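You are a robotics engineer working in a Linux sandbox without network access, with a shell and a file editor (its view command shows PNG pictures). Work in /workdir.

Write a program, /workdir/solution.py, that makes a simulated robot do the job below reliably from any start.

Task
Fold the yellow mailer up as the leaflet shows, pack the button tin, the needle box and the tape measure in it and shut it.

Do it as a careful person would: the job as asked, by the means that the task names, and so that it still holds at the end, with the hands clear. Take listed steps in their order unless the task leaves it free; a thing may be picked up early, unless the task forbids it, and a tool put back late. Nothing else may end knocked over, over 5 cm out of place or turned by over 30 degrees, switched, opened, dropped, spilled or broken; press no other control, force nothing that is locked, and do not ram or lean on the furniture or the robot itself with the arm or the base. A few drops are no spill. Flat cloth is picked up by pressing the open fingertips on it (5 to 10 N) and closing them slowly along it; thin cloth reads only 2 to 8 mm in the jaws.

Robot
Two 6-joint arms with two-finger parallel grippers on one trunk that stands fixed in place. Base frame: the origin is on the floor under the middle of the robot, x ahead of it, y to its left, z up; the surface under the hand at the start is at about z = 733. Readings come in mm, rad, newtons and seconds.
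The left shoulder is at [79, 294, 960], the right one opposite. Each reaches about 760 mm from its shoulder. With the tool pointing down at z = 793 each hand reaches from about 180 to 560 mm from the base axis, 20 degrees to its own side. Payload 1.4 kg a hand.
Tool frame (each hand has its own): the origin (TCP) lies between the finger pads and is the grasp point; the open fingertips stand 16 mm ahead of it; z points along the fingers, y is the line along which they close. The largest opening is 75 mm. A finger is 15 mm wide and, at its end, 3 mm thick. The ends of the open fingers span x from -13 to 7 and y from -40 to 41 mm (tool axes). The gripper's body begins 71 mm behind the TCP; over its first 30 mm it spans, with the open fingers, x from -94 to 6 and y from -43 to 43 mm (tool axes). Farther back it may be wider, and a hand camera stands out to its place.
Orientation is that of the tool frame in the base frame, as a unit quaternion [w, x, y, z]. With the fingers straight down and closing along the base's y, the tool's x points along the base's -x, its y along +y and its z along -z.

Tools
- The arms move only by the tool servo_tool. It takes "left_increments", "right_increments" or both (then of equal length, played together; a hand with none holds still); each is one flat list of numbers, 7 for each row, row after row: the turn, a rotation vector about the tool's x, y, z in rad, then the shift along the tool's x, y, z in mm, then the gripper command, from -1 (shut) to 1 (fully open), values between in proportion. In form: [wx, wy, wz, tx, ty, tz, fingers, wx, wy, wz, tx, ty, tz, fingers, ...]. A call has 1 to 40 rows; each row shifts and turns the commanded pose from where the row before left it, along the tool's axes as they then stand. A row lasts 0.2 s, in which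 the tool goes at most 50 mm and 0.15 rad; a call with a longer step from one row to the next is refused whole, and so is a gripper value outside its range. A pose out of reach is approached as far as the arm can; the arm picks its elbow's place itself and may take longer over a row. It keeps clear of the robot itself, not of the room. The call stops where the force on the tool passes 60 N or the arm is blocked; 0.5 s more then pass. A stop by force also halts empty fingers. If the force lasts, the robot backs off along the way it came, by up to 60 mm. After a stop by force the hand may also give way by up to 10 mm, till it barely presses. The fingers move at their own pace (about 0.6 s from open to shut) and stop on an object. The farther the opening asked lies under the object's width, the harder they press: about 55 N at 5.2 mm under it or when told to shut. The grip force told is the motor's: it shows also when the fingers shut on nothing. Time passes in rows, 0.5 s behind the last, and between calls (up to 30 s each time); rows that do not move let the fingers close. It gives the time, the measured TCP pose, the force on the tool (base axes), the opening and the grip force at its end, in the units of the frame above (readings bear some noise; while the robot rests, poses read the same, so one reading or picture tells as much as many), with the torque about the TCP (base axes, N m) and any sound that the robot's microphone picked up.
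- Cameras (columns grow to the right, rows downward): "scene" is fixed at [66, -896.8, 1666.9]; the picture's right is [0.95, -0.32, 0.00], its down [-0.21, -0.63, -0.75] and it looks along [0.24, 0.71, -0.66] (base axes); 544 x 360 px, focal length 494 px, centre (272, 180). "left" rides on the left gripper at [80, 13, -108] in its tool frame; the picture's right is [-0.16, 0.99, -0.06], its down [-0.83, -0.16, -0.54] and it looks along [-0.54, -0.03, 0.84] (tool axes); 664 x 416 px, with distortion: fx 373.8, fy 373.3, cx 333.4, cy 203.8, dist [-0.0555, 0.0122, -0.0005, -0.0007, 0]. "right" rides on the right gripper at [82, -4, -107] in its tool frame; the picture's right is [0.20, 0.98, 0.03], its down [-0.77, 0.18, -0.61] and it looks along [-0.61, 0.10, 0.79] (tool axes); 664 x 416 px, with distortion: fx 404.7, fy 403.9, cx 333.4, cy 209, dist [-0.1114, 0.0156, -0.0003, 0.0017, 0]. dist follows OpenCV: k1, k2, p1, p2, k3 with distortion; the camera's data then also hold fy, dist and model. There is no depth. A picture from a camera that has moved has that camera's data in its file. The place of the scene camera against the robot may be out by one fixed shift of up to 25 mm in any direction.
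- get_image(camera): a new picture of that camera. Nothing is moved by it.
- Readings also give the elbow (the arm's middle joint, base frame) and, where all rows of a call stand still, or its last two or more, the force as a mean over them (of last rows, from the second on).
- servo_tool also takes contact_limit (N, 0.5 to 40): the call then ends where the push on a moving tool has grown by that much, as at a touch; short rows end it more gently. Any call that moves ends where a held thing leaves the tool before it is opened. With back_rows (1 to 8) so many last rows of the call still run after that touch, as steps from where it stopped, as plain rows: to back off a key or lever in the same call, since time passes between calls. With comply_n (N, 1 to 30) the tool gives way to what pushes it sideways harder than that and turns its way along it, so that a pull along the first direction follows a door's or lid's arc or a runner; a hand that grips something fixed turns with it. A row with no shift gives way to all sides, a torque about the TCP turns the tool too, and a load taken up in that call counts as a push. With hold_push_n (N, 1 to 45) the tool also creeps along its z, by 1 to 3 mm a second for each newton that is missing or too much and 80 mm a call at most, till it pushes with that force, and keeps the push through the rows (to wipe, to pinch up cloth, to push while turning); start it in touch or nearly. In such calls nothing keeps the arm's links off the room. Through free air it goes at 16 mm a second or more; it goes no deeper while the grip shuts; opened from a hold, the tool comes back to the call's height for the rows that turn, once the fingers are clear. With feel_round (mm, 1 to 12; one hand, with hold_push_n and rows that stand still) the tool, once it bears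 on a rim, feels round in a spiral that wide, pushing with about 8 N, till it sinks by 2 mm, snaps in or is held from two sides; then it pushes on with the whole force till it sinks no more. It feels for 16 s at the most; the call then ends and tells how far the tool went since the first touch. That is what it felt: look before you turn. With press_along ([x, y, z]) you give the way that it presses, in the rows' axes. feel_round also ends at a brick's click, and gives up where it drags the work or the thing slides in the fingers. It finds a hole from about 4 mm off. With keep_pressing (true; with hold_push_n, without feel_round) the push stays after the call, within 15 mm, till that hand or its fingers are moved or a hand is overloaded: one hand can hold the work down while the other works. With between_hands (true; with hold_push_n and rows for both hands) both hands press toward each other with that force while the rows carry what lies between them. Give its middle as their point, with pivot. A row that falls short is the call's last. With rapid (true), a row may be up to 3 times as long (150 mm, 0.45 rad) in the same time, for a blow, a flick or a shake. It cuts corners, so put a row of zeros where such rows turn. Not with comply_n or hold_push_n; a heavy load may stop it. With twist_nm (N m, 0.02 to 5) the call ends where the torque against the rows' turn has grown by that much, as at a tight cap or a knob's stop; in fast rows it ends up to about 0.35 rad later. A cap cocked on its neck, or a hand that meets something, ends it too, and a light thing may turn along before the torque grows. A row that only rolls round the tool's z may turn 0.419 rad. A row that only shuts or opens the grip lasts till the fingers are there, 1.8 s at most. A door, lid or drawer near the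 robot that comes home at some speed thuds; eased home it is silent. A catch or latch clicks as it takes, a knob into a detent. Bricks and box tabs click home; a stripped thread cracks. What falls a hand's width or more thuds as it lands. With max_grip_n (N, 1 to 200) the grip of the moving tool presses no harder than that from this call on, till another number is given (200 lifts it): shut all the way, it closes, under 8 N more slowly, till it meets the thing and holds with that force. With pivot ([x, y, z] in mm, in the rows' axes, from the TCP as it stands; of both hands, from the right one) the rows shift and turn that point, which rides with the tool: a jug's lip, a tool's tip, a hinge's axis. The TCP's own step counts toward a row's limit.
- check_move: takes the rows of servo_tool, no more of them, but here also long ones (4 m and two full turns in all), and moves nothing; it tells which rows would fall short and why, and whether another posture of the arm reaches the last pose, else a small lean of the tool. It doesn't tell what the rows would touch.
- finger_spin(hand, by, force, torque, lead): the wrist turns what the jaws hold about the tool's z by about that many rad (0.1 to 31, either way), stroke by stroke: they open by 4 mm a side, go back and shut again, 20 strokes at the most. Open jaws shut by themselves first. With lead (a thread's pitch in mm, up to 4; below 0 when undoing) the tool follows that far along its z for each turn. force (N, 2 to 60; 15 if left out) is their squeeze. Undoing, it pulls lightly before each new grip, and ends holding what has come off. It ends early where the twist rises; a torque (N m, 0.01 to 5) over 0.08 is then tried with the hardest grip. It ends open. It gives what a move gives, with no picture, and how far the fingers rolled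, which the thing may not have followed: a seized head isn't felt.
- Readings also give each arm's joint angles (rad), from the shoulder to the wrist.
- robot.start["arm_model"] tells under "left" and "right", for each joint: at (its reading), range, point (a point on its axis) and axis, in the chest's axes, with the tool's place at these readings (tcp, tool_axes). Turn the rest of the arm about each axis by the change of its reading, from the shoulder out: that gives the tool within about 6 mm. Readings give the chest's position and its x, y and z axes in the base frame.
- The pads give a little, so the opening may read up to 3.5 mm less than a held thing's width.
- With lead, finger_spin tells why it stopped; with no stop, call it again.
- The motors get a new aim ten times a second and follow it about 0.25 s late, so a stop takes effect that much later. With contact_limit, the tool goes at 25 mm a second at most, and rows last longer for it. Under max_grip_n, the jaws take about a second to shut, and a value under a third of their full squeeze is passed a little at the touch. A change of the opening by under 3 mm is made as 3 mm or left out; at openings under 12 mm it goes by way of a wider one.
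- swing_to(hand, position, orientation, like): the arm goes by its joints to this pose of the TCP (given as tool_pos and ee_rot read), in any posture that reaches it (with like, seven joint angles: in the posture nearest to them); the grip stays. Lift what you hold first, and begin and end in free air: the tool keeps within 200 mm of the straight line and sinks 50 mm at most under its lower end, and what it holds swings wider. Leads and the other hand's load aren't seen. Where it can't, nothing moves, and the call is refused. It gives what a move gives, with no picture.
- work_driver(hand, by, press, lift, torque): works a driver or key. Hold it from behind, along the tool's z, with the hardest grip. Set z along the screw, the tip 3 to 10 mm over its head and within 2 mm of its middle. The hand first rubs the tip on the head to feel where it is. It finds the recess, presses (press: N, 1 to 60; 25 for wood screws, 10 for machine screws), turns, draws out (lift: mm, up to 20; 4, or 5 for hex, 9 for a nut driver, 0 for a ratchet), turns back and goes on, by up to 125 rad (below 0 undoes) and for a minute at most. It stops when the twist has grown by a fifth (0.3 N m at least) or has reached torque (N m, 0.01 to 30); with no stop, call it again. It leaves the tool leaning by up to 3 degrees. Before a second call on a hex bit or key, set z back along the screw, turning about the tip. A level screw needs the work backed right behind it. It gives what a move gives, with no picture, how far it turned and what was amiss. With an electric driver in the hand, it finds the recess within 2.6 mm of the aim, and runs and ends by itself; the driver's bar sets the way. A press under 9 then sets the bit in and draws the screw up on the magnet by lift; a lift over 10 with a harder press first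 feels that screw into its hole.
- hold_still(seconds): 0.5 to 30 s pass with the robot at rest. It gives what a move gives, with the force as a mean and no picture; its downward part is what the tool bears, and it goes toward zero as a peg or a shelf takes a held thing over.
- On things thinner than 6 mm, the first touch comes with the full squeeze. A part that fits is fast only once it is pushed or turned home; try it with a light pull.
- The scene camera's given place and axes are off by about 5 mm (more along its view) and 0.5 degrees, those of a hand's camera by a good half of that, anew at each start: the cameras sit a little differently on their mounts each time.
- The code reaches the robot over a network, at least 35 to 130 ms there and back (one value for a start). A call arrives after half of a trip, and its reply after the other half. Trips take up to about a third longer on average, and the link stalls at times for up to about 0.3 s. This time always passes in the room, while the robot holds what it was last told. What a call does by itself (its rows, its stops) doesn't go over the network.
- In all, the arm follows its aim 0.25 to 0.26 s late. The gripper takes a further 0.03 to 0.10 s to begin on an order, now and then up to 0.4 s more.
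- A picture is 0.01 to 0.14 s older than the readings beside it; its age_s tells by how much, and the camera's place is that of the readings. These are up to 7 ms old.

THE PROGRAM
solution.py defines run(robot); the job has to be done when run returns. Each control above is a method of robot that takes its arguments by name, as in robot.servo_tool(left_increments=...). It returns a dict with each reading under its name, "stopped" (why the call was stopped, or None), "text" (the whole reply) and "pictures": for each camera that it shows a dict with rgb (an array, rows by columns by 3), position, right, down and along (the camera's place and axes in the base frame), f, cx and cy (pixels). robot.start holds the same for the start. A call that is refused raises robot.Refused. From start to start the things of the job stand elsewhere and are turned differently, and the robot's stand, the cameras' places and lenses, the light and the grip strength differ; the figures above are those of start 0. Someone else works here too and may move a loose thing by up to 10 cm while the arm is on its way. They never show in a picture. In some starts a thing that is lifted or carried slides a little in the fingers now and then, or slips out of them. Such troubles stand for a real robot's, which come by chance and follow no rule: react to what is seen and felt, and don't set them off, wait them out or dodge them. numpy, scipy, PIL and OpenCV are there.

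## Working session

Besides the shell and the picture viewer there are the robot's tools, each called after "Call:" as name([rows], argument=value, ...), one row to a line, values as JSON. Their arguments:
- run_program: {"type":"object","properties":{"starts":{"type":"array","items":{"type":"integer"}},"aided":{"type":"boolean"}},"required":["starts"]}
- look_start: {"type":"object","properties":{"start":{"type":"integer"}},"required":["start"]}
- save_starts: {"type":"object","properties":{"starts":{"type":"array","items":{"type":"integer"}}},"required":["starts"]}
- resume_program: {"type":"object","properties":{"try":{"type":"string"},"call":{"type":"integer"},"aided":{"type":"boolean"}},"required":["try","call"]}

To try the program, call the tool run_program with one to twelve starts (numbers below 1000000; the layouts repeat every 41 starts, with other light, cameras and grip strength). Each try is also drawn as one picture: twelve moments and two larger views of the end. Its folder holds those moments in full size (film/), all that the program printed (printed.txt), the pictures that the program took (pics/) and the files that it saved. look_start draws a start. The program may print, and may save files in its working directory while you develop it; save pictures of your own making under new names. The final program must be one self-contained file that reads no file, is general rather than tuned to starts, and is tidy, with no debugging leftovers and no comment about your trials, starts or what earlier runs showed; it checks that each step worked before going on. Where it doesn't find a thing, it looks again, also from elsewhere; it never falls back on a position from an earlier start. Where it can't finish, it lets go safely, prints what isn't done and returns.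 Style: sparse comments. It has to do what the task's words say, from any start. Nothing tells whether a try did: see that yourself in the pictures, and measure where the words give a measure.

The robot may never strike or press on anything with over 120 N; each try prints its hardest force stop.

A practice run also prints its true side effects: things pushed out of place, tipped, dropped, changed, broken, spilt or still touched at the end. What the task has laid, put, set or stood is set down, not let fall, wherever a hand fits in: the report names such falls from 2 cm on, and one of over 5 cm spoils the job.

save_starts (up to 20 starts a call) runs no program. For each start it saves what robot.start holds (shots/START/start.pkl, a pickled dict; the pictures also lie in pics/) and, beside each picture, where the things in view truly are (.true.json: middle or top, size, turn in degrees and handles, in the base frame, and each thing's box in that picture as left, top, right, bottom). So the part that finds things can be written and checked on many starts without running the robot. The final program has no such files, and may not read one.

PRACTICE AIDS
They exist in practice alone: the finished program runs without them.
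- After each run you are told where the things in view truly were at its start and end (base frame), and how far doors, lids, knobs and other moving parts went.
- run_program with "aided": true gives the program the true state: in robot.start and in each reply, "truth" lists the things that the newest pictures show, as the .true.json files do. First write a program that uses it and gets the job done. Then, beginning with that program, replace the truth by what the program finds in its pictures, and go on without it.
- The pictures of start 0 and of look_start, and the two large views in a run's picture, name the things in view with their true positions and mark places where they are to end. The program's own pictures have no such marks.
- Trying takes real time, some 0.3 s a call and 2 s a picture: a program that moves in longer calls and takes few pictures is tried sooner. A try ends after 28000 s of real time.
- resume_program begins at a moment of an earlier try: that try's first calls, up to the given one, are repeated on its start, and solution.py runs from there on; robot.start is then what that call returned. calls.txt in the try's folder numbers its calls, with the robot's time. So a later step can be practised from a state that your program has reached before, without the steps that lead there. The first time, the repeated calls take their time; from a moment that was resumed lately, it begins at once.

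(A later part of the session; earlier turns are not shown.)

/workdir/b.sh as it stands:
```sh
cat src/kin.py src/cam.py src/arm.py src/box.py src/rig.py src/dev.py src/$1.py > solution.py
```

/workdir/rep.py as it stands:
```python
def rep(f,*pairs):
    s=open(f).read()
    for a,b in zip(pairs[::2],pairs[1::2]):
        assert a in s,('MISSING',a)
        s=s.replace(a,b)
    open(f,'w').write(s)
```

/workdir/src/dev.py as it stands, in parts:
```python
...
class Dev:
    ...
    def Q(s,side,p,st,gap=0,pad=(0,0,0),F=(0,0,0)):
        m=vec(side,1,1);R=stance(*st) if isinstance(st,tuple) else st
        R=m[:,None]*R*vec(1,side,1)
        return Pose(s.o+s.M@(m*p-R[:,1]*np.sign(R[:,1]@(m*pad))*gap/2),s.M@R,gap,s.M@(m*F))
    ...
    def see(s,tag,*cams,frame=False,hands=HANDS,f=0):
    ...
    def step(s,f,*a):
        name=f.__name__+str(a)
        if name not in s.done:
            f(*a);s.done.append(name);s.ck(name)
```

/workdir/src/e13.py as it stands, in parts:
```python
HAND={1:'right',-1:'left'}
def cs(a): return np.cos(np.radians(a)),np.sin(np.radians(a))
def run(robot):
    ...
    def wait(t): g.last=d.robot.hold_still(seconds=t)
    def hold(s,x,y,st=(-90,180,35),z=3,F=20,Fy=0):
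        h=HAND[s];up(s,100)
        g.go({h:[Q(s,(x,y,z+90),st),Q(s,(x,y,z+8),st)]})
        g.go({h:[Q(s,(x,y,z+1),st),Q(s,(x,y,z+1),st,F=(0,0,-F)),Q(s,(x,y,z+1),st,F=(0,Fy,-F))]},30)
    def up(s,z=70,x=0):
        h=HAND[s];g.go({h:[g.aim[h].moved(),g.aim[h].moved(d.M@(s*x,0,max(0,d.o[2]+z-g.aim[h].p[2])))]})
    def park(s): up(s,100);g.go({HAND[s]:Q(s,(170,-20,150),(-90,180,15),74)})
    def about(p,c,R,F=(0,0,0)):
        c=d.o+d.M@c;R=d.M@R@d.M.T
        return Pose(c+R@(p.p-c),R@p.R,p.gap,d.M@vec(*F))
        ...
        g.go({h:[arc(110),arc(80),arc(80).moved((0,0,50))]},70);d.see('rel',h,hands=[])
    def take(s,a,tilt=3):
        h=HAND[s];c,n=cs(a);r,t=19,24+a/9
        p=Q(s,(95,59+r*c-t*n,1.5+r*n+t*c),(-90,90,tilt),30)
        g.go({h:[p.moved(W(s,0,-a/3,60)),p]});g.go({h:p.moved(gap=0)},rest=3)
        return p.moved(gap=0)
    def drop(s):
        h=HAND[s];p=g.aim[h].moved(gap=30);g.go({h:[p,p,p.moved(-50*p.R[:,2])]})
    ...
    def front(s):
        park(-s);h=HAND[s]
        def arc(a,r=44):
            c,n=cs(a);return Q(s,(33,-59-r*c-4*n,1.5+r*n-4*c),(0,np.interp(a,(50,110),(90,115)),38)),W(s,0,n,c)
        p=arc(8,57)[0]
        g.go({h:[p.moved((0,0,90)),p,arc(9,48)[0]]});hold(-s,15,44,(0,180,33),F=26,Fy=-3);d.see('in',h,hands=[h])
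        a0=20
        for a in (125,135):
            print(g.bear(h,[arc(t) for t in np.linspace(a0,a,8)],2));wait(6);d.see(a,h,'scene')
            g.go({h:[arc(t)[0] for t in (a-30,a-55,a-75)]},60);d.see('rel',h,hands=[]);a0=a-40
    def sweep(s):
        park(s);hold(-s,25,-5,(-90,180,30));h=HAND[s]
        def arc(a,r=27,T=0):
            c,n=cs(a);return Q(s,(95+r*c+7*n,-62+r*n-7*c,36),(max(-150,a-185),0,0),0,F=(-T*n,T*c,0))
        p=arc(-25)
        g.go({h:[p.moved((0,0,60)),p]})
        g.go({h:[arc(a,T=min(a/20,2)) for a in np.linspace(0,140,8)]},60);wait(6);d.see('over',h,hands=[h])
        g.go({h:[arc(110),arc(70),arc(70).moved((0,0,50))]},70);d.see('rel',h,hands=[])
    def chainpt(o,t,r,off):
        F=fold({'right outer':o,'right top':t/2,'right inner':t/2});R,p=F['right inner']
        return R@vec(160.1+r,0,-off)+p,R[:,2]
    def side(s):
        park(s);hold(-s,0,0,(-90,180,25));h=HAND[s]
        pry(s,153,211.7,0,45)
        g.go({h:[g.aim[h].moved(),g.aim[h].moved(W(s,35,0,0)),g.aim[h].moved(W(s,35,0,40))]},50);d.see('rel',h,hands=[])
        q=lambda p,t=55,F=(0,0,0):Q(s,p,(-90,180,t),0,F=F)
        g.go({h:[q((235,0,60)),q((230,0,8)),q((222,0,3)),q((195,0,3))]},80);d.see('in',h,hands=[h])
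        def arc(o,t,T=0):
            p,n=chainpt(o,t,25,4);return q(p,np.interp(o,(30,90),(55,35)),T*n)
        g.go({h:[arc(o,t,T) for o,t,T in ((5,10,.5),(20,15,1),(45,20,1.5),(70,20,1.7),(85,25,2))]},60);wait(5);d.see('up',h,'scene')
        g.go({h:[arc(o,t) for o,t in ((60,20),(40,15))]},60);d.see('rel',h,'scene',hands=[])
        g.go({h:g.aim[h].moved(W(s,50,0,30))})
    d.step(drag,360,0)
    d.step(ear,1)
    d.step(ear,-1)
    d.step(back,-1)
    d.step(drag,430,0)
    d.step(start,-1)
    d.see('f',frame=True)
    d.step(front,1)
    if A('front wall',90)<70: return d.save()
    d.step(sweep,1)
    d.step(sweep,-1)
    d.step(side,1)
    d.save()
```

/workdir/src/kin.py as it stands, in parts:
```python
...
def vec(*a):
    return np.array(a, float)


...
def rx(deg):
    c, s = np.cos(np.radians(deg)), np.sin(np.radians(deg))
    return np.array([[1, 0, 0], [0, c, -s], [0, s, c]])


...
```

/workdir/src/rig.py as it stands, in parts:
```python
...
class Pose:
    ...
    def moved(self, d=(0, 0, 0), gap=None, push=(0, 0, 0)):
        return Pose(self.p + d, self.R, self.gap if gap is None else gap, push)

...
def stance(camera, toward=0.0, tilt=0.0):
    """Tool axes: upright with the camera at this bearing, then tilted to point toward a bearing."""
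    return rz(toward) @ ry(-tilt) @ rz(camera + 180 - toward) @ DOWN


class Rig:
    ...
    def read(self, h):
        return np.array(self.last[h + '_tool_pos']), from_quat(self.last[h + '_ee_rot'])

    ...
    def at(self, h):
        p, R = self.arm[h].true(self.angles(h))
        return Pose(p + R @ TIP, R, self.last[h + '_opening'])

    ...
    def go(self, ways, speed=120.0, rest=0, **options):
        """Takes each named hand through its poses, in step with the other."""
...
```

Call:
resume_program(try="032_start37", call=109, aided=true)

```text
start 37: the program ran to its end; ended at 327 s after 85 calls; force stops 0; side effects: mk box is still touched; picture: runs/038_start37/film.png
truly, at the start (base frame, mm): yellow mailer middle [350.0, -85.0, 741.0], turned -92.0 degrees; button tin middle [355.0, 258.0, 751.0], turned 73.0 degrees; yellow mailer inside top [354.0, -86.0, 742.0], turned -92.0 degrees; needle box middle [380.0, -393.0, 750.0], turned -5.0 degrees; tape measure middle [513.0, 229.0, 748.0], turned -30.0 degrees; yellow mailer left front ear middle [268.0, 38.0, 741.0], turned to -0.0 degrees (shut 90.0, open 0.0); yellow mailer left wall top middle [355.0, 71.0, 741.0], turned to 0.0 degrees (shut 90.0, open 0.0); yellow mailer left outer wall middle [354.0, 41.0, 741.0], turned to -0.0 degrees (shut 90.0, open 0.0); yellow mailer left inner wall middle [356.0, 102.0, 741.0], turned to 0.0 degrees (shut 90.0, open 0.0); yellow mailer right front ear middle [261.0, -203.0, 741.0], turned to -0.0 degrees (shut 90.0, open 0.0); yellow mailer right outer wall middle [346.0, -211.0, 741.0], turned to -0.0 degrees (shut 90.0, open 0.0); yellow mailer front wall middle [264.0, -83.0, 741.0], turned to 0.0 degrees (shut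 90.0, open 0.0); yellow mailer right wall top middle [345.0, -242.0, 741.0], turned to 0.0 degrees (shut 90.0, open 0.0); yellow mailer right inner wall middle [344.0, -272.0, 741.0], turned to 0.0 degrees (shut 90.0, open 0.0); yellow mailer left back ear middle [439.0, 33.0, 741.0], turned to 0.0 degrees (shut 90.0, open 0.0); yellow mailer right back ear middle [431.0, -209.0, 741.0], turned to 0.0 degrees (shut 90.0, open 0.0)
truly, at the end (base frame, mm): yellow mailer middle [438.0, 5.0, 741.0], turned -88.0 degrees; button tin middle [355.0, 258.0, 751.0], turned 73.0 degrees; yellow mailer inside top [442.0, 5.0, 742.0], turned -88.0 degrees; needle box middle [380.0, -393.0, 750.0], turned -5.0 degrees; tape measure middle [513.0, 229.0, 748.0], turned -30.0 degrees; yellow mailer front wall middle [373.0, 3.0, 767.0], turned to 77.9 degrees (shut 90.0, open 0.0); yellow mailer back wall middle [520.0, 8.0, 755.0], turned to 32.0 degrees (shut 90.0, open 0.0); yellow mailer left front ear middle [395.0, 104.0, 772.0], turned to 78.6 degrees (shut 90.0, open 0.0); yellow mailer right inner wall middle [444.0, -182.0, 741.0], turned to 0.1 degrees (shut 90.0, open 0.0); yellow mailer left back ear middle [503.0, 104.0, 777.0], turned to 85.1 degrees (shut 90.0, open 0.0); yellow mailer left outer wall middle [434.0, 131.0, 741.0], turned to 0.6 degrees (shut 90.0, open 0.0); yellow mailer right front ear middle [402.0, -96.0, 772.0], turned to 79.3 degrees (shut 90.0, open 0.0); yellow mailer right wall top middle [443.0, -152.0, 741.0], turned to -0.0 degrees (shut 90.0, open 0.0); yellow mailer right back ear middle [509.0, -92.0, 777.0], turned to 81.1 degrees (shut 90.0, open 0.0); yellow mailer right outer wall middle [442.0, -121.0, 741.0], turned to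 0.0 degrees (shut 90.0, open 0.0); yellow mailer left wall top middle [433.0, 162.0, 741.0], turned to 0.3 degrees (shut 90.0, open 0.0)
truly, parts that move: yellow mailer left front ear turns from 90 (shut) to 0 (open) degrees: -0 at the start, -0.2 to 134.1 on the way, 78.6 at the end; yellow mailer left wall top turns from 90 (shut) to 0 (open) degrees: 0 at the start, 0 to 0.3 on the way, 0.3 at the end; yellow mailer left outer wall turns from 90 (shut) to 0 (open) degrees: -0 at the start, -0 to 0.9 on the way, 0.6 at the end; yellow mailer left inner wall turns from 90 (shut) to 0 (open) degrees: 0 at the start, 0 to 0 on the way, -0 at the end; yellow mailer right front ear turns from 90 (shut) to 0 (open) degrees: -0 at the start, -0 to 135.6 on the way, 79.3 at the end; yellow mailer right outer wall turns from 90 (shut) to 0 (open) degrees: -0 at the start, -0 to 7.5 on the way, 0 at the end; yellow mailer front wall turns from 90 (shut) to 0 (open) degrees: 0 at the start, 0 to 132.8 on the way, 77.9 at the end; yellow mailer right wall top turns from 90 (shut) to 0 (open) degrees: 0 at the start, -0.3 to 11.6 on the way, -0 at the end
f |  | box (-1,3,2) -89 0 | l e(1,1,0) F(1,-1,-1) g30 r e(0,1,2) F(0,0,-1) g0
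in |  | box (0,0,2) -89 0 | r e(-1,1,0) F(0,-2,0) g0
(0.0, -2.0)
125 | f=126 | box (0,0,2) -89 0 | l e(0,-3,-3) F(0,3,26) g0 r e(-1,2,-1) F(0,-1,1) g0
rel | f=74 | box (0,0,2) -89 0 |
(3.2, 0.1)
135 | f=133 | box (0,0,2) -89 0 | l e(0,-3,-3) F(0,4,24) g0 r e(-2,-1,0) F(0,-3,3) g0
rel | f=78 | box (0,0,2) -89 0 |
CK front(1,) 148
over | b=27 f=78 LbE=80 RfE=136 | box (0,0,2) -88 0 | r e(2,-8,0) F(0,0,0) g0
rel | f=75 RfE=79 | box (0,0,2) -88 0 |
CK sweep(1,) 160
over | b=30 f=79 LbE=85 LfE=134 RbE=80 | box (1,1,2) -88 0 | l e(2,-6,2) F(0,1,1) g0
rel | f=78 LfE=79 | box (1,1,2) -88 0 |
CK sweep(-1,) 172
pry | b=32 Rin=11 Rout=8 Rtop=12 | box (1,1,2) -88 0 | r e(9,-2,-7) F(5,0,1) g61
rel | Rin=-0 Rout=0 Rtop=-0 | box (1,1,2) -88 0 |
in |  | box (1,1,2) -88 0 | r e(18,7,0) F(7,3,1) g0
up |  | box (-2,1,2) -88 0 | l e(-3,-2,-1) F(0,3,20) g0 r e(-6,0,1) F(-1,1,-1) g0
rel |  | box (-2,1,2) -88 0 |
CK side(1,) 194
```

```bash
cd /workdir
python3 - <<'EOF'
from rep import rep
s=open('src/e13.py').read()
i=s.index("    def side(s):");j=s.index("    d.step(drag,360,0)")
s=s[:i]+'''    def side(s):
        park(s);hold(-s,25,-10,(-90,90,5));h=HAND[s]
        q=lambda p,F=(0,0,0):Q(s,p,(-90,180,7),60,(1,0,0),F);edge=211.7
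        g.go({h:[q((edge+10,0,70)),q((edge+5,0,8))]})
        g.go({h:[q((edge+4,0,0),(0,0,-2)),q((edge,0,0),(-2,0,-4)),q((edge,0,0),(-6,0,-4))]},25)
        arc=lambda o,t,r,F,T=0:q(chainpt(o,t,r,1.5)[0],(-F,0,T))
        g.go({h:[arc(0,0,52,6),arc(5,12,52,6),arc(12,22,52,4.5),arc(30,26,50,3)]},50,rest=1);d.see('pry',h,hands=[h])
        g.go({h:[arc(55,27,38,2),arc(85,28,32,1.5)]},60);wait(5);d.see('up',h,'scene')
        g.go({h:[arc(60,15,32,0),arc(38,0,32,0)]},60);d.see('rel',h,'scene',hands=[])
        g.go({h:[g.aim[h].moved(W(s,25,0,15)),g.aim[h].moved(W(s,25,0,60))]})
    def prop(s):
        park(s);park(-s);h=HAND[s];a=A('back wall',40)
        p=take(s,a,3,25,27)
        g.go({h:[about(p,vec(0,59,1.5),rx(t),(0,0,-min(2+t/3,9))) for t in np.linspace(0,91-a,8)]},50)
        g.go({h:g.aim[h].moved(push=(0,0,-20))});d.see('prop',h,'scene',HAND[-s],frame=True)
    def roll(s):
        h=HAND[s]
        def arc(o,t,r,tilt,gap,T):
            p,n=chainpt(o,t,r,1.5+2.5*max(0,cs(o+t)[1]));return Q(s,p,rx(28)@stance(-90,180,tilt),gap,(-1,0,0),T*n)
        p=arc(35,0,30,25,60,0)
        g.go({h:[p.moved(W(s,25,0,70)),p.moved(W(s,25,0,0)),p]})
        g.go({h:[arc(60,15,30,25,60,1),arc(88,28,30,25,60,1.7)]},60);d.see('a',h,hands=[h])
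        g.go({h:[arc(90,60,30,25,55,4),arc(90,90,30,25,48,4.5)]},40);d.see('b',h,HAND[-s])
        g.go({h:[arc(90,112,31,20,42,5),arc(90,135,33,15,36,5)]},40);d.see('c',h,HAND[-s])
        g.go({h:[arc(90,155,40,8,27,4),arc(90,170,45,3,18,3)]},40);d.see('d',h,HAND[-s])
        g.go({h:Q(s,(95,0,11),(-90,90,28),0)},rest=5,max_grip_n=25);d.see('e',h,HAND[-s])
        g.go({h:Q(s,(95,0,11),(-90,90,28),35)},rest=2,max_grip_n=200);d.see('rel',h,'scene')
'''+s[j:]
open('src/e13.py','w').write(s)
rep('src/e13.py',"def take(s,a,tilt=3):","def take(s,a,tilt=3,r=19,t=None):","r,t=19,24+a/9","t=t or 24+a/9",
"hold(-s,25,-5,(-90,180,30))","hold(-s,45,-10,(-90,90,5))","(max(-150,a-185),0,0)","(np.clip(a-185,-150,-95),0,0)","np.linspace(0,140,8)]},60)","np.linspace(0,148,8)]},60)",
"    d.step(side,1)\n","    d.step(side,1)\n    d.step(side,-1)\n    d.step(prop,-1)\n    d.step(roll,1)\n")
EOF
sh b.sh e13; python3 dry.py 37 | tail -1
```

```text
<front(1,)> ; <sweep(1,)> ; <sweep(-1,)> ; up {'cc': 9, 'ca': 2}; rel {'cc': 23, 'ca': 12}; <side(1,)> ; up {'cc': 4, 'ca': 3}; rel {'cc': 19, 'ca': 12}; <side(-1,)> ; <prop(-1,)> ; <roll(1,)> ; end ; 
```

```bash
cd /workdir && python3 - <<'EOF'
from rep import rep
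rep('src/e13.py',"hold(-s,25,-10,(-90,90,5))","hold(-s,35,-10,(-90,160,12))","q=lambda p,F=(0,0,0):Q(s,p,(-90,180,7),60,(1,0,0),F);edge=211.7","q=lambda p,F=(0,0,0):Q(s,p,(-90,180,np.interp(p[0],(100,170),(22,7))),60,(1,0,0),F);edge=211.7")
EOF
sh b.sh e13; python3 dry.py 37 | tail -1
```

```text
<front(1,)> ; <sweep(1,)> ; <sweep(-1,)> ; <side(1,)> ; <side(-1,)> ; <prop(-1,)> ; <roll(1,)> ; end ; 
```

```bash
cd /workdir && sed -i 's/for a in (125,135):/for a in (143,):/' src/e13.py && sh b.sh e13; python3 dry.py 37 | tail -2 | cut -c100-
```

```text
,)> ; (1.6, -0.2)
d ; 
```

Call:
resume_program(try="032_start37", call=109, aided=true)

```text
start 37: the program ran to its end; ended at 362 s after 114 calls; force stops 0; side effects: mk box left back ear is still touched; picture: runs/039_start37/film.png
truly, at the start (base frame, mm): yellow mailer middle [350.0, -85.0, 741.0], turned -92.0 degrees; button tin middle [355.0, 258.0, 751.0], turned 73.0 degrees; yellow mailer inside top [354.0, -86.0, 742.0], turned -92.0 degrees; needle box middle [380.0, -393.0, 750.0], turned -5.0 degrees; tape measure middle [513.0, 229.0, 748.0], turned -30.0 degrees; yellow mailer left front ear middle [268.0, 38.0, 741.0], turned to -0.0 degrees (shut 90.0, open 0.0); yellow mailer left wall top middle [355.0, 71.0, 741.0], turned to 0.0 degrees (shut 90.0, open 0.0); yellow mailer left outer wall middle [354.0, 41.0, 741.0], turned to -0.0 degrees (shut 90.0, open 0.0); yellow mailer left inner wall middle [356.0, 102.0, 741.0], turned to 0.0 degrees (shut 90.0, open 0.0); yellow mailer right front ear middle [261.0, -203.0, 741.0], turned to -0.0 degrees (shut 90.0, open 0.0); yellow mailer right outer wall middle [346.0, -211.0, 741.0], turned to -0.0 degrees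 (shut 90.0, open 0.0); yellow mailer front wall middle [264.0, -83.0, 741.0], turned to 0.0 degrees (shut 90.0, open 0.0); yellow mailer right wall top middle [345.0, -242.0, 741.0], turned to 0.0 degrees (shut 90.0, open 0.0); yellow mailer right inner wall middle [344.0, -272.0, 741.0], turned to 0.0 degrees (shut 90.0, open 0.0); yellow mailer left back ear middle [439.0, 33.0, 741.0], turned to 0.0 degrees (shut 90.0, open 0.0); yellow mailer right back ear middle [431.0, -209.0, 741.0], turned to 0.0 degrees (shut 90.0, open 0.0)
truly, at the end (base frame, mm): yellow mailer middle [441.0, 3.0, 741.0], turned -85.0 degrees; button tin middle [355.0, 258.0, 751.0], turned 73.0 degrees; needle box middle [380.0, -393.0, 750.0], turned -5.0 degrees; tape measure middle [513.0, 229.0, 748.0], turned -30.0 degrees; yellow mailer left back ear middle [464.0, 103.0, 767.0], turned to 85.4 degrees (shut 90.0, open 0.0); yellow mailer right front ear middle [408.0, -99.0, 773.0], turned to 81.1 degrees (shut 90.0, open 0.0); yellow mailer right outer wall middle [453.0, -122.0, 741.0], turned to 0.6 degrees (shut 90.0, open 0.0); yellow mailer left outer wall middle [429.0, 129.0, 741.0], turned to 0.5 degrees (shut 90.0, open 0.0); yellow mailer right back ear middle [482.0, -88.0, 767.0], turned to 89.1 degrees (shut 90.0, open 0.0); yellow mailer left front ear middle [389.0, 99.0, 773.0], turned to 79.6 degrees (shut 90.0, open 0.0); yellow mailer right wall top middle [456.0, -153.0, 741.0], turned to -0.4 degrees (shut 90.0, open 0.0); yellow mailer left wall top middle [426.0, 160.0, 741.0], turned to -0.5 degrees (shut 90.0, open 0.0); yellow mailer left lid wing middle [488.0, 116.0, 855.0], turned to 0.0 degrees (shut 90.0, open 0.0); yellow mailer right inner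 wall middle [459.0, -183.0, 741.0], turned to -0.5 degrees (shut 90.0, open 0.0); yellow mailer left inner wall middle [423.0, 190.0, 741.0], turned to -0.5 degrees (shut 90.0, open 0.0); yellow mailer back wall middle [499.0, 9.0, 768.0], turned to 90.9 degrees (shut 90.0, open 0.0)
truly, parts that move: yellow mailer left front ear turns from 90 (shut) to 0 (open) degrees: -0 at the start, -10.6 to 136.7 on the way, 79.6 at the end; yellow mailer left wall top turns from 90 (shut) to 0 (open) degrees: 0 at the start, -0.5 to 0.3 on the way, -0.5 at the end; yellow mailer left outer wall turns from 90 (shut) to 0 (open) degrees: -0 at the start, -0 to 0.7 on the way, 0.5 at the end; yellow mailer left inner wall turns from 90 (shut) to 0 (open) degrees: 0 at the start, -0.6 to 0 on the way, -0.5 at the end; yellow mailer right front ear turns from 90 (shut) to 0 (open) degrees: -0 at the start, -0 to 138.7 on the way, 81.1 at the end; yellow mailer right outer wall turns from 90 (shut) to 0 (open) degrees: -0 at the start, -0 to 0.8 on the way, 0.6 at the end; yellow mailer front wall turns from 90 (shut) to 0 (open) degrees: 0 at the start, 0 to 139.7 on the way, 72.5 at the end; yellow mailer right wall top turns from 90 (shut) to 0 (open) degrees: 0 at the start, -0.5 to 0.2 on the way, -0.4 at the end
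f |  | box (-1,3,2) -89 0 | l e(1,1,0) F(1,-1,-1) g30 r e(0,1,2) F(0,0,-1) g0
in |  | box (0,0,2) -89 0 | r e(-1,1,0) F(0,-2,0) g0
(9.3, 0.9)
143 | f=140 LfE=-11 | box (0,0,2) -89 0 | l e(0,-3,-3) F(1,5,26) g0 r e(-3,-3,-1) F(1,-6,6) g0
rel | f=82 LfE=-1 | box (0,0,2) -89 0 |
CK front(1,) 132
over | f=69 RfE=139 | box (1,0,2) -88 0 | r e(10,-10,0) F(2,0,0) g0
rel | f=70 RfE=81 | box (1,0,2) -88 0 |
CK sweep(1,) 144
over | f=72 LfE=136 | box (1,0,2) -88 0 | l e(-7,-8,4) F(-3,0,1) g0
rel | LfE=80 | box (1,0,2) -88 0 |
CK sweep(-1,) 156
pry |  | box (0,0,2) -88 0 | r e(-12,4,2) F(-1,5,0) g60
up |  | box (0,0,2) -88 0 | l e(-1,-1,-1) F(1,1,20) g0 r e(-8,2,3) F(1,0,0) g60
rel |  | box (0,0,2) -88 0 |
CK side(1,) 174
pry |  | box (1,0,2) -88 0 | l e(11,4,3) F(0,-1,0) g60
up |  | box (1,0,2) -88 0 | l e(7,3,5) F(-1,-1,0) g60 r e(-1,-1,0) F(0,1,20) g0
rel |  | box (1,0,2) -88 0 |
CK side(-1,) 192
prop | b=91 | box (-2,1,2) -86 0 | l e(2,-4,-5) F(-1,-1,17) g2 r e(0,-1,0) F(0,0,0) g74
CK prop(-1,) 204
a |  | box (0,0,2) -86 0 | r e(-7,0,3) F(0,-1,1) g60
b |  | box (0,0,2) -86 0 | l e(0,-4,-5) F(0,0,16) g2 r e(12,-21,-23) F(-1,0,0) g47
c | RfE=73 | box (0,0,2) -86 0 | l e(0,-4,-5) F(2,-1,16) g2 r e(28,-16,-21) F(2,-4,1) g36
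d | LbE=86 RbE=88 RfE=68 | box (1,1,2) -85 0 | l e(0,-4,-5) F(0,-1,17) g2 r e(20,-6,-6) F(1,-2,1) g18
e | RbE=89 RfE=89 | box (2,3,2) -85 0 | l e(0,-4,-5) F(1,0,17) g2 r e(1,-3,-3) F(0,0,0) g2
rel | RfE=81 | box (2,3,2) -85 0 | l e(0,-4,-5) F(1,0,16) g2 r e(1,-1,-3) F(1,0,0) g35
CK roll(1,) 223
```

```bash
cd /workdir
python3 - <<'EOF'
from rep import rep
s=open('src/e13.py').read()
i=s.index("    def side(s):");j=s.index("    def prop(s)")
s=s[:i]+'''    def clamp(s):
        h=HAND[s];up(s,100);q=lambda z,gap,F=0:Q(s,(50+(z-25)*.3,-60.5,z),(0,180,28),gap,F=(0,0,-F))
        g.go({h:[q(100,40),q(25,40)]});g.go({h:q(25,0)},rest=3);g.go({h:q(25,0,18)});d.see('clamp',h,hands=[h])
    def side(s):
        h=HAND[s];up(s,100)
        q=lambda p,F=(0,0,0):Q(s,p,(-90,180,7),60,(1,0,0),F);edge=211.7
        g.go({h:[q((edge+10,0,70)),q((edge+5,0,8))]})
        g.go({h:[q((edge+4,0,0),(0,0,-2)),q((edge,0,0),(-2,0,-4)),q((edge,0,0),(-5,0,-4))]},25)
        def arc(o,t,F,r=51.6):
            c,n=cs(o+t-min(o/2,7));return q(chainpt(o,t,r,.5)[0],(-F*c,0,-F*n))
        g.go({h:[arc(0,0,5),arc(5,6,5),arc(15,13,5),arc(30,14,5),arc(40,14,5),arc(50,14,5)]},50,rest=10);d.see('pry',h)
        g.go({h:[arc(45,10,0),arc(30,5,0,65)]},60);d.see('rel',h,hands=[])
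        g.go({h:[g.aim[h].moved(W(s,10,0,40))]});drop(-s)
'''+s[j:]
open('src/e13.py','w').write(s)
rep('src/e13.py',"hold(-s,45,-10,(-90,90,5))","clamp(-s)","-62+r*n-7*c","-59.5+r*n-7*c","T=min(a/20,2)","T=min(a/20,2.5)",
"""        p=arc(35,0,30,25,60,0)
        g.go({h:[p.moved(W(s,25,0,70)),p.moved(W(s,25,0,0)),p]})
        g.go({h:[arc(60,15,30,25,60,1)""","""        if A(h+' outer wall',20)<10: return
        p=arc(5,0,40,40,0,0)
        g.go({h:[p.moved(W(s,25,0,70)),p.moved(W(s,25,0,0)),p]})
        g.go({h:[arc(25,5,30,35,0,.5),arc(45,15,30,25,30,1),arc(65,20,30,25,60,1.4)""",
"    d.step(sweep,-1)\n    d.step(side,1)\n","    d.step(side,1)\n    d.step(sweep,-1)\n")
EOF
sh b.sh e13; python3 dry.py 37 | tail -1
```

```text
<front(1,)> ; <sweep(1,)> ; <side(1,)> ; <sweep(-1,)> ; <side(-1,)> ; <prop(-1,)> ; <roll(1,)> ; end ; 
```

Call:
resume_program(try="039_start37", call=132, aided=true)

```text
start 37: the program crashed; ended at 301 s after 48 calls; force stops 1, the hardest at 60 N; side effects: mk box is still touched; picture: runs/040_start37/film.png
truly, at the start (base frame, mm): yellow mailer middle [350.0, -85.0, 741.0], turned -92.0 degrees; button tin middle [355.0, 258.0, 751.0], turned 73.0 degrees; yellow mailer inside top [354.0, -86.0, 742.0], turned -92.0 degrees; needle box middle [380.0, -393.0, 750.0], turned -5.0 degrees; tape measure middle [513.0, 229.0, 748.0], turned -30.0 degrees; yellow mailer left front ear middle [268.0, 38.0, 741.0], turned to -0.0 degrees (shut 90.0, open 0.0); yellow mailer left wall top middle [355.0, 71.0, 741.0], turned to 0.0 degrees (shut 90.0, open 0.0); yellow mailer left outer wall middle [354.0, 41.0, 741.0], turned to -0.0 degrees (shut 90.0, open 0.0); yellow mailer left inner wall middle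 [356.0, 102.0, 741.0], turned to 0.0 degrees (shut 90.0, open 0.0); yellow mailer right front ear middle [261.0, -203.0, 741.0], turned to -0.0 degrees (shut 90.0, open 0.0); yellow mailer right outer wall middle [346.0, -211.0, 741.0], turned to -0.0 degrees (shut 90.0, open 0.0); yellow mailer front wall middle [264.0, -83.0, 741.0], turned to 0.0 degrees (shut 90.0, open 0.0); yellow mailer right wall top middle [345.0, -242.0, 741.0], turned to 0.0 degrees (shut 90.0, open 0.0); yellow mailer right inner wall middle [344.0, -272.0, 741.0], turned to 0.0 degrees (shut 90.0, open 0.0); yellow mailer left back ear middle [439.0, 33.0, 741.0], turned to 0.0 degrees (shut 90.0, open 0.0); yellow mailer right back ear middle [431.0, -209.0, 741.0], turned to 0.0 degrees (shut 90.0, open 0.0)
truly, at the end (base frame, mm): yellow mailer middle [430.0, -2.0, 741.0], turned -90.0 degrees; button tin middle [355.0, 258.0, 751.0], turned 73.0 degrees; yellow mailer inside top [434.0, -2.0, 742.0], turned -90.0 degrees; tape measure middle [513.0, 229.0, 748.0], turned -30.0 degrees; yellow mailer right front ear middle [394.0, -97.0, 770.0], turned to 91.9 degrees (shut 90.0, open 0.0); yellow mailer front wall middle [367.0, -3.0, 768.0], turned to 82.8 degrees (shut 90.0, open 0.0); yellow mailer right outer wall middle [431.0, -128.0, 741.0], turned to 0.5 degrees (shut 90.0, open 0.0); yellow mailer right wall top middle [431.0, -159.0, 741.0], turned to -0.3 degrees (shut 90.0, open 0.0); yellow mailer left inner wall middle [429.0, 185.0, 741.0], turned to -0.6 degrees (shut 90.0, open 0.0); yellow mailer right back ear middle [494.0, -99.0, 777.0], turned to 85.1 degrees (shut 90.0, open 0.0); yellow mailer left wall top middle [429.0, 154.0, 741.0], turned to -0.5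 degrees (shut 90.0, open 0.0); yellow mailer left outer wall middle [429.0, 124.0, 741.0], turned to 0.5 degrees (shut 90.0, open 0.0); yellow mailer left back ear middle [493.0, 94.0, 777.0], turned to 87.3 degrees (shut 90.0, open 0.0); yellow mailer left front ear middle [393.0, 90.0, 770.0], turned to 96.0 degrees (shut 90.0, open 0.0); yellow mailer back wall middle [511.0, -2.0, 758.0], turned to 37.6 degrees (shut 90.0, open 0.0); yellow mailer left lid wing middle [579.0, 106.0, 809.0], turned to 0.0 degrees (shut 90.0, open 0.0)
truly, parts that move: yellow mailer left front ear turns from 90 (shut) to 0 (open) degrees: -0 at the start, -10.6 to 163 on the way, 96 at the end; yellow mailer left wall top turns from 90 (shut) to 0 (open) degrees: 0 at the start, -0.6 to 0.3 on the way, -0.5 at the end; yellow mailer left outer wall turns from 90 (shut) to 0 (open) degrees: -0 at the start, -0 to 0.7 on the way, 0.5 at the end; yellow mailer left inner wall turns from 90 (shut) to 0 (open) degrees: 0 at the start, -0.6 to 0 on the way, -0.6 at the end; yellow mailer right front ear turns from 90 (shut) to 0 (open) degrees: -0 at the start, -0 to 165 on the way, 91.9 at the end; yellow mailer right outer wall turns from 90 (shut) to 0 (open) degrees: -0 at the start, -0 to 0.8 on the way, 0.5 at the end; yellow mailer front wall turns from 90 (shut) to 0 (open) degrees: 0 at the start, 0 to 139.7 on the way, 82.8 at the end; yellow mailer right wall top turns from 90 (shut) to 0 (open) degrees: 0 at the start, -0.7 to 0.2 on the way, -0.3 at the end
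f |  | box (0,0,2) -89 0 | l e(0,-3,-3) F(2,2,26) g0 r e(1,0,0) F(1,0,0) g0
clamp | f=90 | box (0,-3,2) -88 0 | l e(-1,-1,-1) F(1,1,19) g2
over | RfE=165 | box (0,-3,2) -88 0 | r e(4,-8,-1) F(1,0,0) g0
rel | RfE=97 | box (0,-3,2) -88 0 |
CK sweep(1,) 147
pry |  | box (0,-3,2) -88 0 | l e(-1,-1,-1) F(1,0,19) g2 r e(-10,1,-7) F(0,-2,1) g60
rel |  | box (0,-3,2) -88 0 |
CK side(1,) 157
clamp |  | box (-1,-2,2) -89 0 | r e(1,-1,-2) F(1,-2,17) g2
over | LfE=163 | box (-1,-2,2) -89 0 | l e(-4,-8,0) F(0,2,0) g0
rel | LfE=96 | box (-1,-2,2) -89 0 |
CK sweep(-1,) 171
pry |  | box (-1,-2,2) -89 0 | l e(10,1,-7) F(0,-1,0) g60 r e(2,0,-2) F(0,0,18) g2
rel |  | box (-1,-2,2) -89 0 |
['stops so far: 1, the hardest at 60 N', 'stopped in row 2 (right hand): the force on the tool passed its limit at 60 N (the readings are from after the stop); the commanded pose is now the measured one']
Traceback (most recent call last):
  File "solution.py", line 505, in run
    d.step(side,-1)
    ~~~~~~^^^^^^^^^
  File "solution.py", line 384, in step
    f(*a);s.done.append(name);s.ck(name)
    ~^^^^
  File "solution.py", line 474, in side
    g.go({h:[g.aim[h].moved(W(s,10,0,40))]});drop(-s)
                                             ~~~~^^^^
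  File "solution.py", line 422, in drop
    h=HAND[s];p=g.aim[h].moved(gap=30);g.go({h:[p,p,p.moved(-50*p.R[:,2])]})
                                       ~~~~^^^^^^^^^^^^^^^^^^^^^^^^^^^^^^^^^
  File "solution.py", line 301, in go
    self.play({h: p[1:] + p[-1:] * rest for h, p in paths.items()}, **options)
    ~~~~~~~~~^^^^^^^^^^^^^^^^^^^^^^^^^^^^^^^^^^^^^^^^^^^^^^^^^^^^^^^^^^^^^^^^^
  File "solution.py", line 288, in play
    raise Trouble(str(notes))
<run_path>.Trouble: ['stops so far: 1, the hardest at 60 N', 'stopped in row 2 (right hand): the force on the tool passed its limit at 60 N (the readings are from after the stop); the commanded pose is now the measured one']
```

```bash
cd /workdir
python3 - <<'EOF'
from rep import rep
rep('src/e13.py',"h=HAND[s];p=g.aim[h].moved(gap=30);","h=HAND[s];g.go({h:g.aim[h].moved()},rest=2);p=g.aim[h].moved(gap=30);",
"    def prop(s)","""    def trial(s,N,up_,y=0,tilt=7,z=.5):
        h=HAND[s];up(s,60)
        q=lambda p,F=(0,0,0):Q(s,vec(*p)+(0,y,0),(-90,180,tilt),60,(1,0,0),F);edge=211.7
        g.go({h:[q((edge+10,0,60)),q((edge+5,0,8))]})
        g.go({h:[q((edge+4,0,0),(0,0,-2)),q((edge,0,0),(-2,0,-4)),q((edge,0,0),(-N,0,-4))]},25);d.see('on',h,hands=[h])
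        def arc(o,t,F,r=51.6):
            c,n=cs(o+t-min(o,up_));return q(chainpt(o,t,r,z)[0],(-F*c,0,-F*n))
        for o,t in((0,0),(2,2),(4,5),(8,9),(15,13)):
            g.go({h:arc(o,t,N)},50);d.see((o,t),h,hands=[h])
            if o>2 and A(h+' outer wall',9)<1:break
        g.go({h:g.aim[h].moved()});g.go({h:g.aim[h].moved(W(s,20,0,10))})
    def prop(s)""","    d.step(side,1)\n","    d.see('f',frame=True);trial(1,5,7);trial(1,7,7);trial(1,7,7,31);return\n    d.step(side,1)\n")
EOF
sh b.sh e13; python3 dry.py 37 | tail -1
```

```text
<front(1,)> ; <sweep(1,)> ; end ; 
```

Call:
resume_program(try="040_start37", call=147, aided=true)

```text
start 37: the program ran to its end; ended at 275 s after 50 calls; force stops 0; side effects: mk box front is still touched; picture: runs/041_start37/film.png
truly, at the start (base frame, mm): yellow mailer middle [350.0, -85.0, 741.0], turned -92.0 degrees; button tin middle [355.0, 258.0, 751.0], turned 73.0 degrees; yellow mailer inside top [354.0, -86.0, 742.0], turned -92.0 degrees; needle box middle [380.0, -393.0, 750.0], turned -5.0 degrees; tape measure middle [513.0, 229.0, 748.0], turned -30.0 degrees; yellow mailer left front ear middle [268.0, 38.0, 741.0], turned to -0.0 degrees (shut 90.0, open 0.0); yellow mailer left wall top middle [355.0, 71.0, 741.0], turned to 0.0 degrees (shut 90.0, open 0.0); yellow mailer left outer wall middle [354.0, 41.0, 741.0], turned to -0.0 degrees (shut 90.0, open 0.0); yellow mailer left inner wall middle [356.0, 102.0, 741.0], turned to 0.0 degrees (shut 90.0, open 0.0); yellow mailer right front ear middle [261.0, -203.0, 741.0], turned to -0.0 degrees (shut 90.0, open 0.0); yellow mailer right outer wall middle [346.0, -211.0, 741.0], turned to -0.0 degrees (shut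 90.0, open 0.0); yellow mailer front wall middle [264.0, -83.0, 741.0], turned to 0.0 degrees (shut 90.0, open 0.0); yellow mailer right wall top middle [345.0, -242.0, 741.0], turned to 0.0 degrees (shut 90.0, open 0.0); yellow mailer right inner wall middle [344.0, -272.0, 741.0], turned to 0.0 degrees (shut 90.0, open 0.0); yellow mailer left back ear middle [439.0, 33.0, 741.0], turned to 0.0 degrees (shut 90.0, open 0.0); yellow mailer right back ear middle [431.0, -209.0, 741.0], turned to 0.0 degrees (shut 90.0, open 0.0)
truly, at the end (base frame, mm): yellow mailer middle [435.0, 4.0, 741.0], turned -88.0 degrees; button tin middle [355.0, 258.0, 751.0], turned 73.0 degrees; needle box middle [380.0, -393.0, 750.0], turned -5.0 degrees; tape measure middle [513.0, 229.0, 748.0], turned -30.0 degrees; yellow mailer left front ear middle [371.0, 123.0, 767.0], turned to -0.7 degrees (shut 90.0, open 0.0); yellow mailer front wall middle [376.0, 2.0, 768.0], turned to 90.2 degrees (shut 90.0, open 0.0); yellow mailer right inner wall middle [443.0, -183.0, 741.0], turned to -0.2 degrees (shut 90.0, open 0.0); yellow mailer right wall top middle [441.0, -152.0, 741.0], turned to -0.4 degrees (shut 90.0, open 0.0); yellow mailer left outer wall middle [430.0, 130.0, 741.0], turned to 0.1 degrees (shut 90.0, open 0.0); yellow mailer right outer wall middle [440.0, -121.0, 741.0], turned to 0.3 degrees (shut 90.0, open 0.0); yellow mailer right back ear middle [502.0, -90.0, 777.0], turned to 85.1 degrees (shut 90.0, open 0.0); yellow mailer left wall top middle [429.0, 161.0, 741.0], turned to 0.3 degrees (shut 90.0, open 0.0); yellow mailer left back ear middle [494.0, 103.0, 778.0], turned to 87.5 degrees (shut 90.0, open 0.0); yellow mailer right front ear middle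 [406.0, -88.0, 767.0], turned to 97.4 degrees (shut 90.0, open 0.0); yellow mailer left inner wall middle [427.0, 191.0, 741.0], turned to -0.0 degrees (shut 90.0, open 0.0); yellow mailer right lid wing middle [587.0, -97.0, 812.0], turned to 0.0 degrees (shut 90.0, open 0.0)
truly, parts that move: yellow mailer left front ear turns from 90 (shut) to 0 (open) degrees: -0 at the start, -0.7 to -0 on the way, -0.7 at the end; yellow mailer left wall top turns from 90 (shut) to 0 (open) degrees: 0 at the start, 0 to 0.3 on the way, 0.3 at the end; yellow mailer left outer wall turns from 90 (shut) to 0 (open) degrees: -0 at the start, -0 to 0.1 on the way, 0.1 at the end; yellow mailer left inner wall turns from 90 (shut) to 0 (open) degrees: 0 at the start, 0 to 0 on the way, -0 at the end; yellow mailer right front ear turns from 90 (shut) to 0 (open) degrees: -0 at the start, -0.7 to 165.2 on the way, 97.4 at the end; yellow mailer right outer wall turns from 90 (shut) to 0 (open) degrees: -0 at the start, -0 to 11.1 on the way, 0.3 at the end; yellow mailer front wall turns from 90 (shut) to 0 (open) degrees: 0 at the start, 0 to 90.2 on the way, 90.2 at the end; yellow mailer right wall top turns from 90 (shut) to 0 (open) degrees: 0 at the start, -0.4 to 11.9 on the way, -0.4 at the end
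f |  | box (0,-3,2) -88 0 | l e(-1,-1,-1) F(1,-1,19) g2 r e(1,2,1) F(0,0,-1) g0
f |  | box (0,0,2) -88 0 | l e(-1,-1,-1) F(1,-1,19) g2 r e(1,2,1) F(0,0,-1) g0
on |  | box (0,0,2) -88 0 | r e(-1,-2,1) F(3,-2,5) g60
(0, 0) |  | box (0,0,2) -88 0 | r e(-1,-2,0) F(5,-3,0) g60
(2, 2) | Rout=3 | box (0,0,2) -88 0 | r e(-1,-1,1) F(4,6,-2) g60
(4, 5) | Rin=2 Rout=4 Rtop=2 | box (0,0,2) -88 0 | r e(-1,-2,0) F(6,-2,0) g60
(8, 9) | Rin=4 Rout=7 Rtop=5 | box (0,0,2) -88 0 | r e(-1,-2,-2) F(3,0,-1) g60
(15, 13) | Rin=8 Rout=11 Rtop=9 | box (0,0,2) -88 0 | r e(0,-2,-3) F(4,1,0) g60
on | Rin=-0 Rout=0 Rtop=-0 | box (0,0,2) -88 0 | r e(-1,-1,2) F(5,2,3) g60
(0, 0) |  | box (0,0,2) -88 0 | r e(-1,-2,1) F(5,0,-2) g60
(2, 2) | Rout=2 | box (0,0,2) -88 0 | r e(-1,-2,0) F(5,0,-1) g60
(4, 5) | Rin=2 Rout=4 Rtop=3 | box (0,0,2) -88 0 | r e(-1,-2,1) F(5,0,-1) g60
(8, 9) | Rin=6 Rout=6 Rtop=7 | box (0,0,2) -88 0 | r e(-1,-2,0) F(5,0,0) g60
(15, 13) | Rin=11 Rout=8 Rtop=12 | box (0,0,2) -88 0 | r e(-1,-2,-3) F(5,0,0) g60
on | Rin=0 Rout=0 Rtop=0 | box (0,0,2) -88 0 | r e(3,-3,1) F(6,-3,5) g60
(0, 0) |  | box (0,0,2) -88 0 | r e(2,-3,0) F(7,-1,0) g60
(2, 2) | Rout=3 | box (-1,1,2) -88 0 | r e(1,0,0) F(6,4,-2) g60
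(4, 5) | Rin=4 Rout=4 Rtop=4 | box (-1,1,2) -88 0 | r e(0,0,2) F(7,-3,0) g60
(8, 9) | Rin=6 Rout=5 Rtop=7 | box (-1,1,2) -88 0 | r e(1,0,-1) F(7,-1,-1) g60
(15, 13) | Rin=11 Rout=8 Rtop=12 | box (-1,1,2) -88 0 | r e(0,0,-3) F(5,1,0) g60
```

```bash
cd /workdir && python3 - <<'EOF'
s=open('src/e13.py').read()
i=s.index("    def trial(");j=s.index("    def prop(s)")
s=s[:i]+'''    def trial(s,N,pause,v,y=0,tilt=7,D=4):
        h=HAND[s]
        q=lambda p,F=(0,0,0):Q(s,vec(*p)+(0,y,0),(-90,180,tilt),60,(1,0,0),F);edge=211.7
        g.go({h:[q((edge+10,0,60)),q((edge+5,0,8))]})
        g.go({h:[q((edge+4,0,0),(0,0,-2)),q((edge,0,0),(-2,0,-D)),q((edge,0,0),(-N,0,-D))]},25);e=d.M.T@(g.at(h).p-g.aim[h].p)
        def arc(o,t,F,r=51.6):
            c,n=cs(o+t-min(o,7));return q(chainpt(o,t,r,.5)[0],(-F*c,0,-F*n))
        if pause: g.go({h:arc(0,0,N)})
        g.go({h:[arc(0,0,N),arc(5,6,N),arc(10,10,N)][pause:]},v)
        e2=d.M.T@(g.at(h).p-g.aim[h].p)
        print(N,pause,v,y,tilt,D,e,e2,'OK' if s*e2[0]>-6 else 'slip')
        g.go({h:g.aim[h].moved()});g.go({h:g.aim[h].moved(W(s,20,0,10))})
    def trials():
        up(1,70);d.see('f',frame=True)
        for N in(5,3.5,7):
            for pause,v in((0,50),(1,50),(0,15),(1,15)): trial(1,N,pause,v)
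        for t in(2,14):
            for pause,v in((0,50),(1,15)): trial(1,5,pause,v,tilt=t)
        trial(1,5,0,50,D=7);trial(1,5,0,50,D=2);d.see('f')
'''+s[j:]
s=s.replace("d.see('f',frame=True);trial(1,5,7);trial(1,7,7);trial(1,7,7,31);return","return trials()")
open('src/e13.py','w').write(s)
EOF
sh b.sh e13; python3 dry.py 37 | tail -1
```

```text
end ; 
```

Call:
resume_program(try="040_start37", call=147, aided=true)

```text
start 37: the program ran to its end; ended at 374 s after 102 calls; force stops 0; side effects: mk box front is still touched; picture: runs/042_start37/film.png
truly, at the start (base frame, mm): yellow mailer middle [350.0, -85.0, 741.0], turned -92.0 degrees; button tin middle [355.0, 258.0, 751.0], turned 73.0 degrees; yellow mailer inside top [354.0, -86.0, 742.0], turned -92.0 degrees; needle box middle [380.0, -393.0, 750.0], turned -5.0 degrees; tape measure middle [513.0, 229.0, 748.0], turned -30.0 degrees; yellow mailer left front ear middle [268.0, 38.0, 741.0], turned to -0.0 degrees (shut 90.0, open 0.0); yellow mailer left wall top middle [355.0, 71.0, 741.0], turned to 0.0 degrees (shut 90.0, open 0.0); yellow mailer left outer wall middle [354.0, 41.0, 741.0], turned to -0.0 degrees (shut 90.0, open 0.0); yellow mailer left inner wall middle [356.0, 102.0, 741.0], turned to 0.0 degrees (shut 90.0, open 0.0); yellow mailer right front ear middle [261.0, -203.0, 741.0], turned to -0.0 degrees (shut 90.0, open 0.0); yellow mailer right outer wall middle [346.0, -211.0, 741.0], turned to -0.0 degrees (shut 90.0, open 0.0); yellow mailer front wall middle [264.0, -83.0, 741.0], turned to 0.0 degrees (shut 90.0, open 0.0); yellow mailer right wall top middle [345.0, -242.0, 741.0], turned to 0.0 degrees (shut 90.0, open 0.0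); yellow mailer right inner wall middle [344.0, -272.0, 741.0], turned to 0.0 degrees (shut 90.0, open 0.0); yellow mailer left back ear middle [439.0, 33.0, 741.0], turned to 0.0 degrees (shut 90.0, open 0.0); yellow mailer right back ear middle [431.0, -209.0, 741.0], turned to 0.0 degrees (shut 90.0, open 0.0)
truly, at the end (base frame, mm): yellow mailer middle [435.0, 5.0, 741.0], turned -88.0 degrees; button tin middle [355.0, 258.0, 751.0], turned 73.0 degrees; yellow mailer inside top [439.0, 5.0, 742.0], turned -88.0 degrees; needle box middle [380.0, -393.0, 750.0], turned -5.0 degrees; tape measure middle [513.0, 229.0, 748.0], turned -30.0 degrees; yellow mailer left front ear middle [371.0, 123.0, 767.0], turned to -0.6 degrees (shut 90.0, open 0.0); yellow mailer right inner wall middle [442.0, -182.0, 741.0], turned to 0.3 degrees (shut 90.0, open 0.0); yellow mailer front wall middle [376.0, 2.0, 768.0], turned to 90.3 degrees (shut 90.0, open 0.0); yellow mailer right wall top middle [441.0, -152.0, 741.0], turned to 0.1 degrees (shut 90.0, open 0.0); yellow mailer left outer wall middle [430.0, 131.0, 741.0], turned to 0.1 degrees (shut 90.0, open 0.0); yellow mailer right outer wall middle [440.0, -121.0, 741.0], turned to -0.0 degrees (shut 90.0, open 0.0); yellow mailer left wall top middle [429.0, 161.0, 741.0], turned to 0.3 degrees (shut 90.0, open 0.0); yellow mailer right front ear middle [405.0, -88.0, 767.0], turned to 97.4 degrees (shut 90.0, open 0.0); yellow mailer left back ear middle [494.0, 103.0, 778.0], turned to 87.5 degrees (shut 90.0, open 0.0); yellow mailer right back ear middle [502.0, -90.0, 777.0], turned to 85.1 degrees (shut 90.0, open 0.0); yellow mailer left inner wall middle [428.0, 192.0, 741.0], turned to -0.0 degrees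 (shut 90.0, open 0.0)
truly, parts that move: yellow mailer left front ear turns from 90 (shut) to 0 (open) degrees: -0 at the start, -0.7 to -0 on the way, -0.6 at the end; yellow mailer left wall top turns from 90 (shut) to 0 (open) degrees: 0 at the start, 0 to 0.3 on the way, 0.3 at the end; yellow mailer left outer wall turns from 90 (shut) to 0 (open) degrees: -0 at the start, -0 to 0.1 on the way, 0.1 at the end; yellow mailer left inner wall turns from 90 (shut) to 0 (open) degrees: 0 at the start, 0 to 0 on the way, -0 at the end; yellow mailer right front ear turns from 90 (shut) to 0 (open) degrees: -0 at the start, -0 to 97.4 on the way, 97.4 at the end; yellow mailer right outer wall turns from 90 (shut) to 0 (open) degrees: -0 at the start, -0 to 9.2 on the way, -0 at the end; yellow mailer front wall turns from 90 (shut) to 0 (open) degrees: 0 at the start, 0 to 90.3 on the way, 90.3 at the end; yellow mailer right wall top turns from 90 (shut) to 0 (open) degrees: 0 at the start, -0.1 to 7.9 on the way, 0.1 at the end
f |  | box (0,-3,2) -88 0 | l e(-1,-1,-1) F(1,-1,19) g2 r e(1,2,1) F(0,0,-1) g0
f |  | box (0,0,2) -88 0 | l e(-1,-1,-1) F(-1,0,19) g2 r e(1,2,1) F(0,0,0) g0
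5 0 50 0 7 4 [-1.5 -2.3  1. ] [-1.4 -2.4 -0.6] OK
5 1 50 0 7 4 [ 5.4 -1.6  0.6] [-0.9 -2.3 -1. ] OK
5 0 15 0 7 4 [-1.6 -3.4  1.3] [-0.4 -3.3 -2.2] OK
5 1 15 0 7 4 [ 1.6 -2.9  0.6] [-0.6 -3.2 -1.8] OK
3.5 0 50 0 7 4 [ 6.  -3.5  0.7] [-1.3 -4.2 -1. ] OK
3.5 1 50 0 7 4 [ 5.8 -2.4  0.7] [-0.9 -3.  -1.8] OK
3.5 0 15 0 7 4 [ 6.  -3.5  0.7] [-1.2 -4.3 -1. ] OK
3.5 1 15 0 7 4 [ 7.1 -3.6  0.5] [-1.  -4.6 -1.7] OK
7 0 50 0 7 4 [-0.8 -4.6  1. ] [-0.8 -4.7 -2.5] OK
7 1 50 0 7 4 [-1.  -4.3  1.3] [-0.4 -4.2 -1.1] OK
7 0 15 0 7 4 [-1.9 -2.8  1.4] [-1.7 -2.9 -1.1] OK
7 1 15 0 7 4 [-2.  -3.7  1.2] [-2.1 -3.4  0. ] OK
5 0 50 0 2 4 [-2.2 -2.7  0.6] [-3.3 -3.2  1.9] OK
5 1 15 0 2 4 [-2.7 -2.1  0.6] [-2.1 -2.1 -0.8] OK
5 0 50 0 14 4 [ 4.1 -3.9  1.2] [-2.3 -4.7  0.4] OK
5 1 15 0 14 4 [-3.  -3.9  2.1] [-2.6 -3.6  0.4] OK
5 0 50 0 7 7 [ 8.5 -4.7  0. ] [-2.5 -6.2  0.2] OK
5 0 50 0 7 2 [-2.7 -3.9  1.3] [-2.7 -3.8  0.3] OK
f |  | box (-2,1,2) -88 0 | l e(-2,-1,-1) F(-1,1,20) g2 r e(5,-5,2) F(0,-3,0) g60
```

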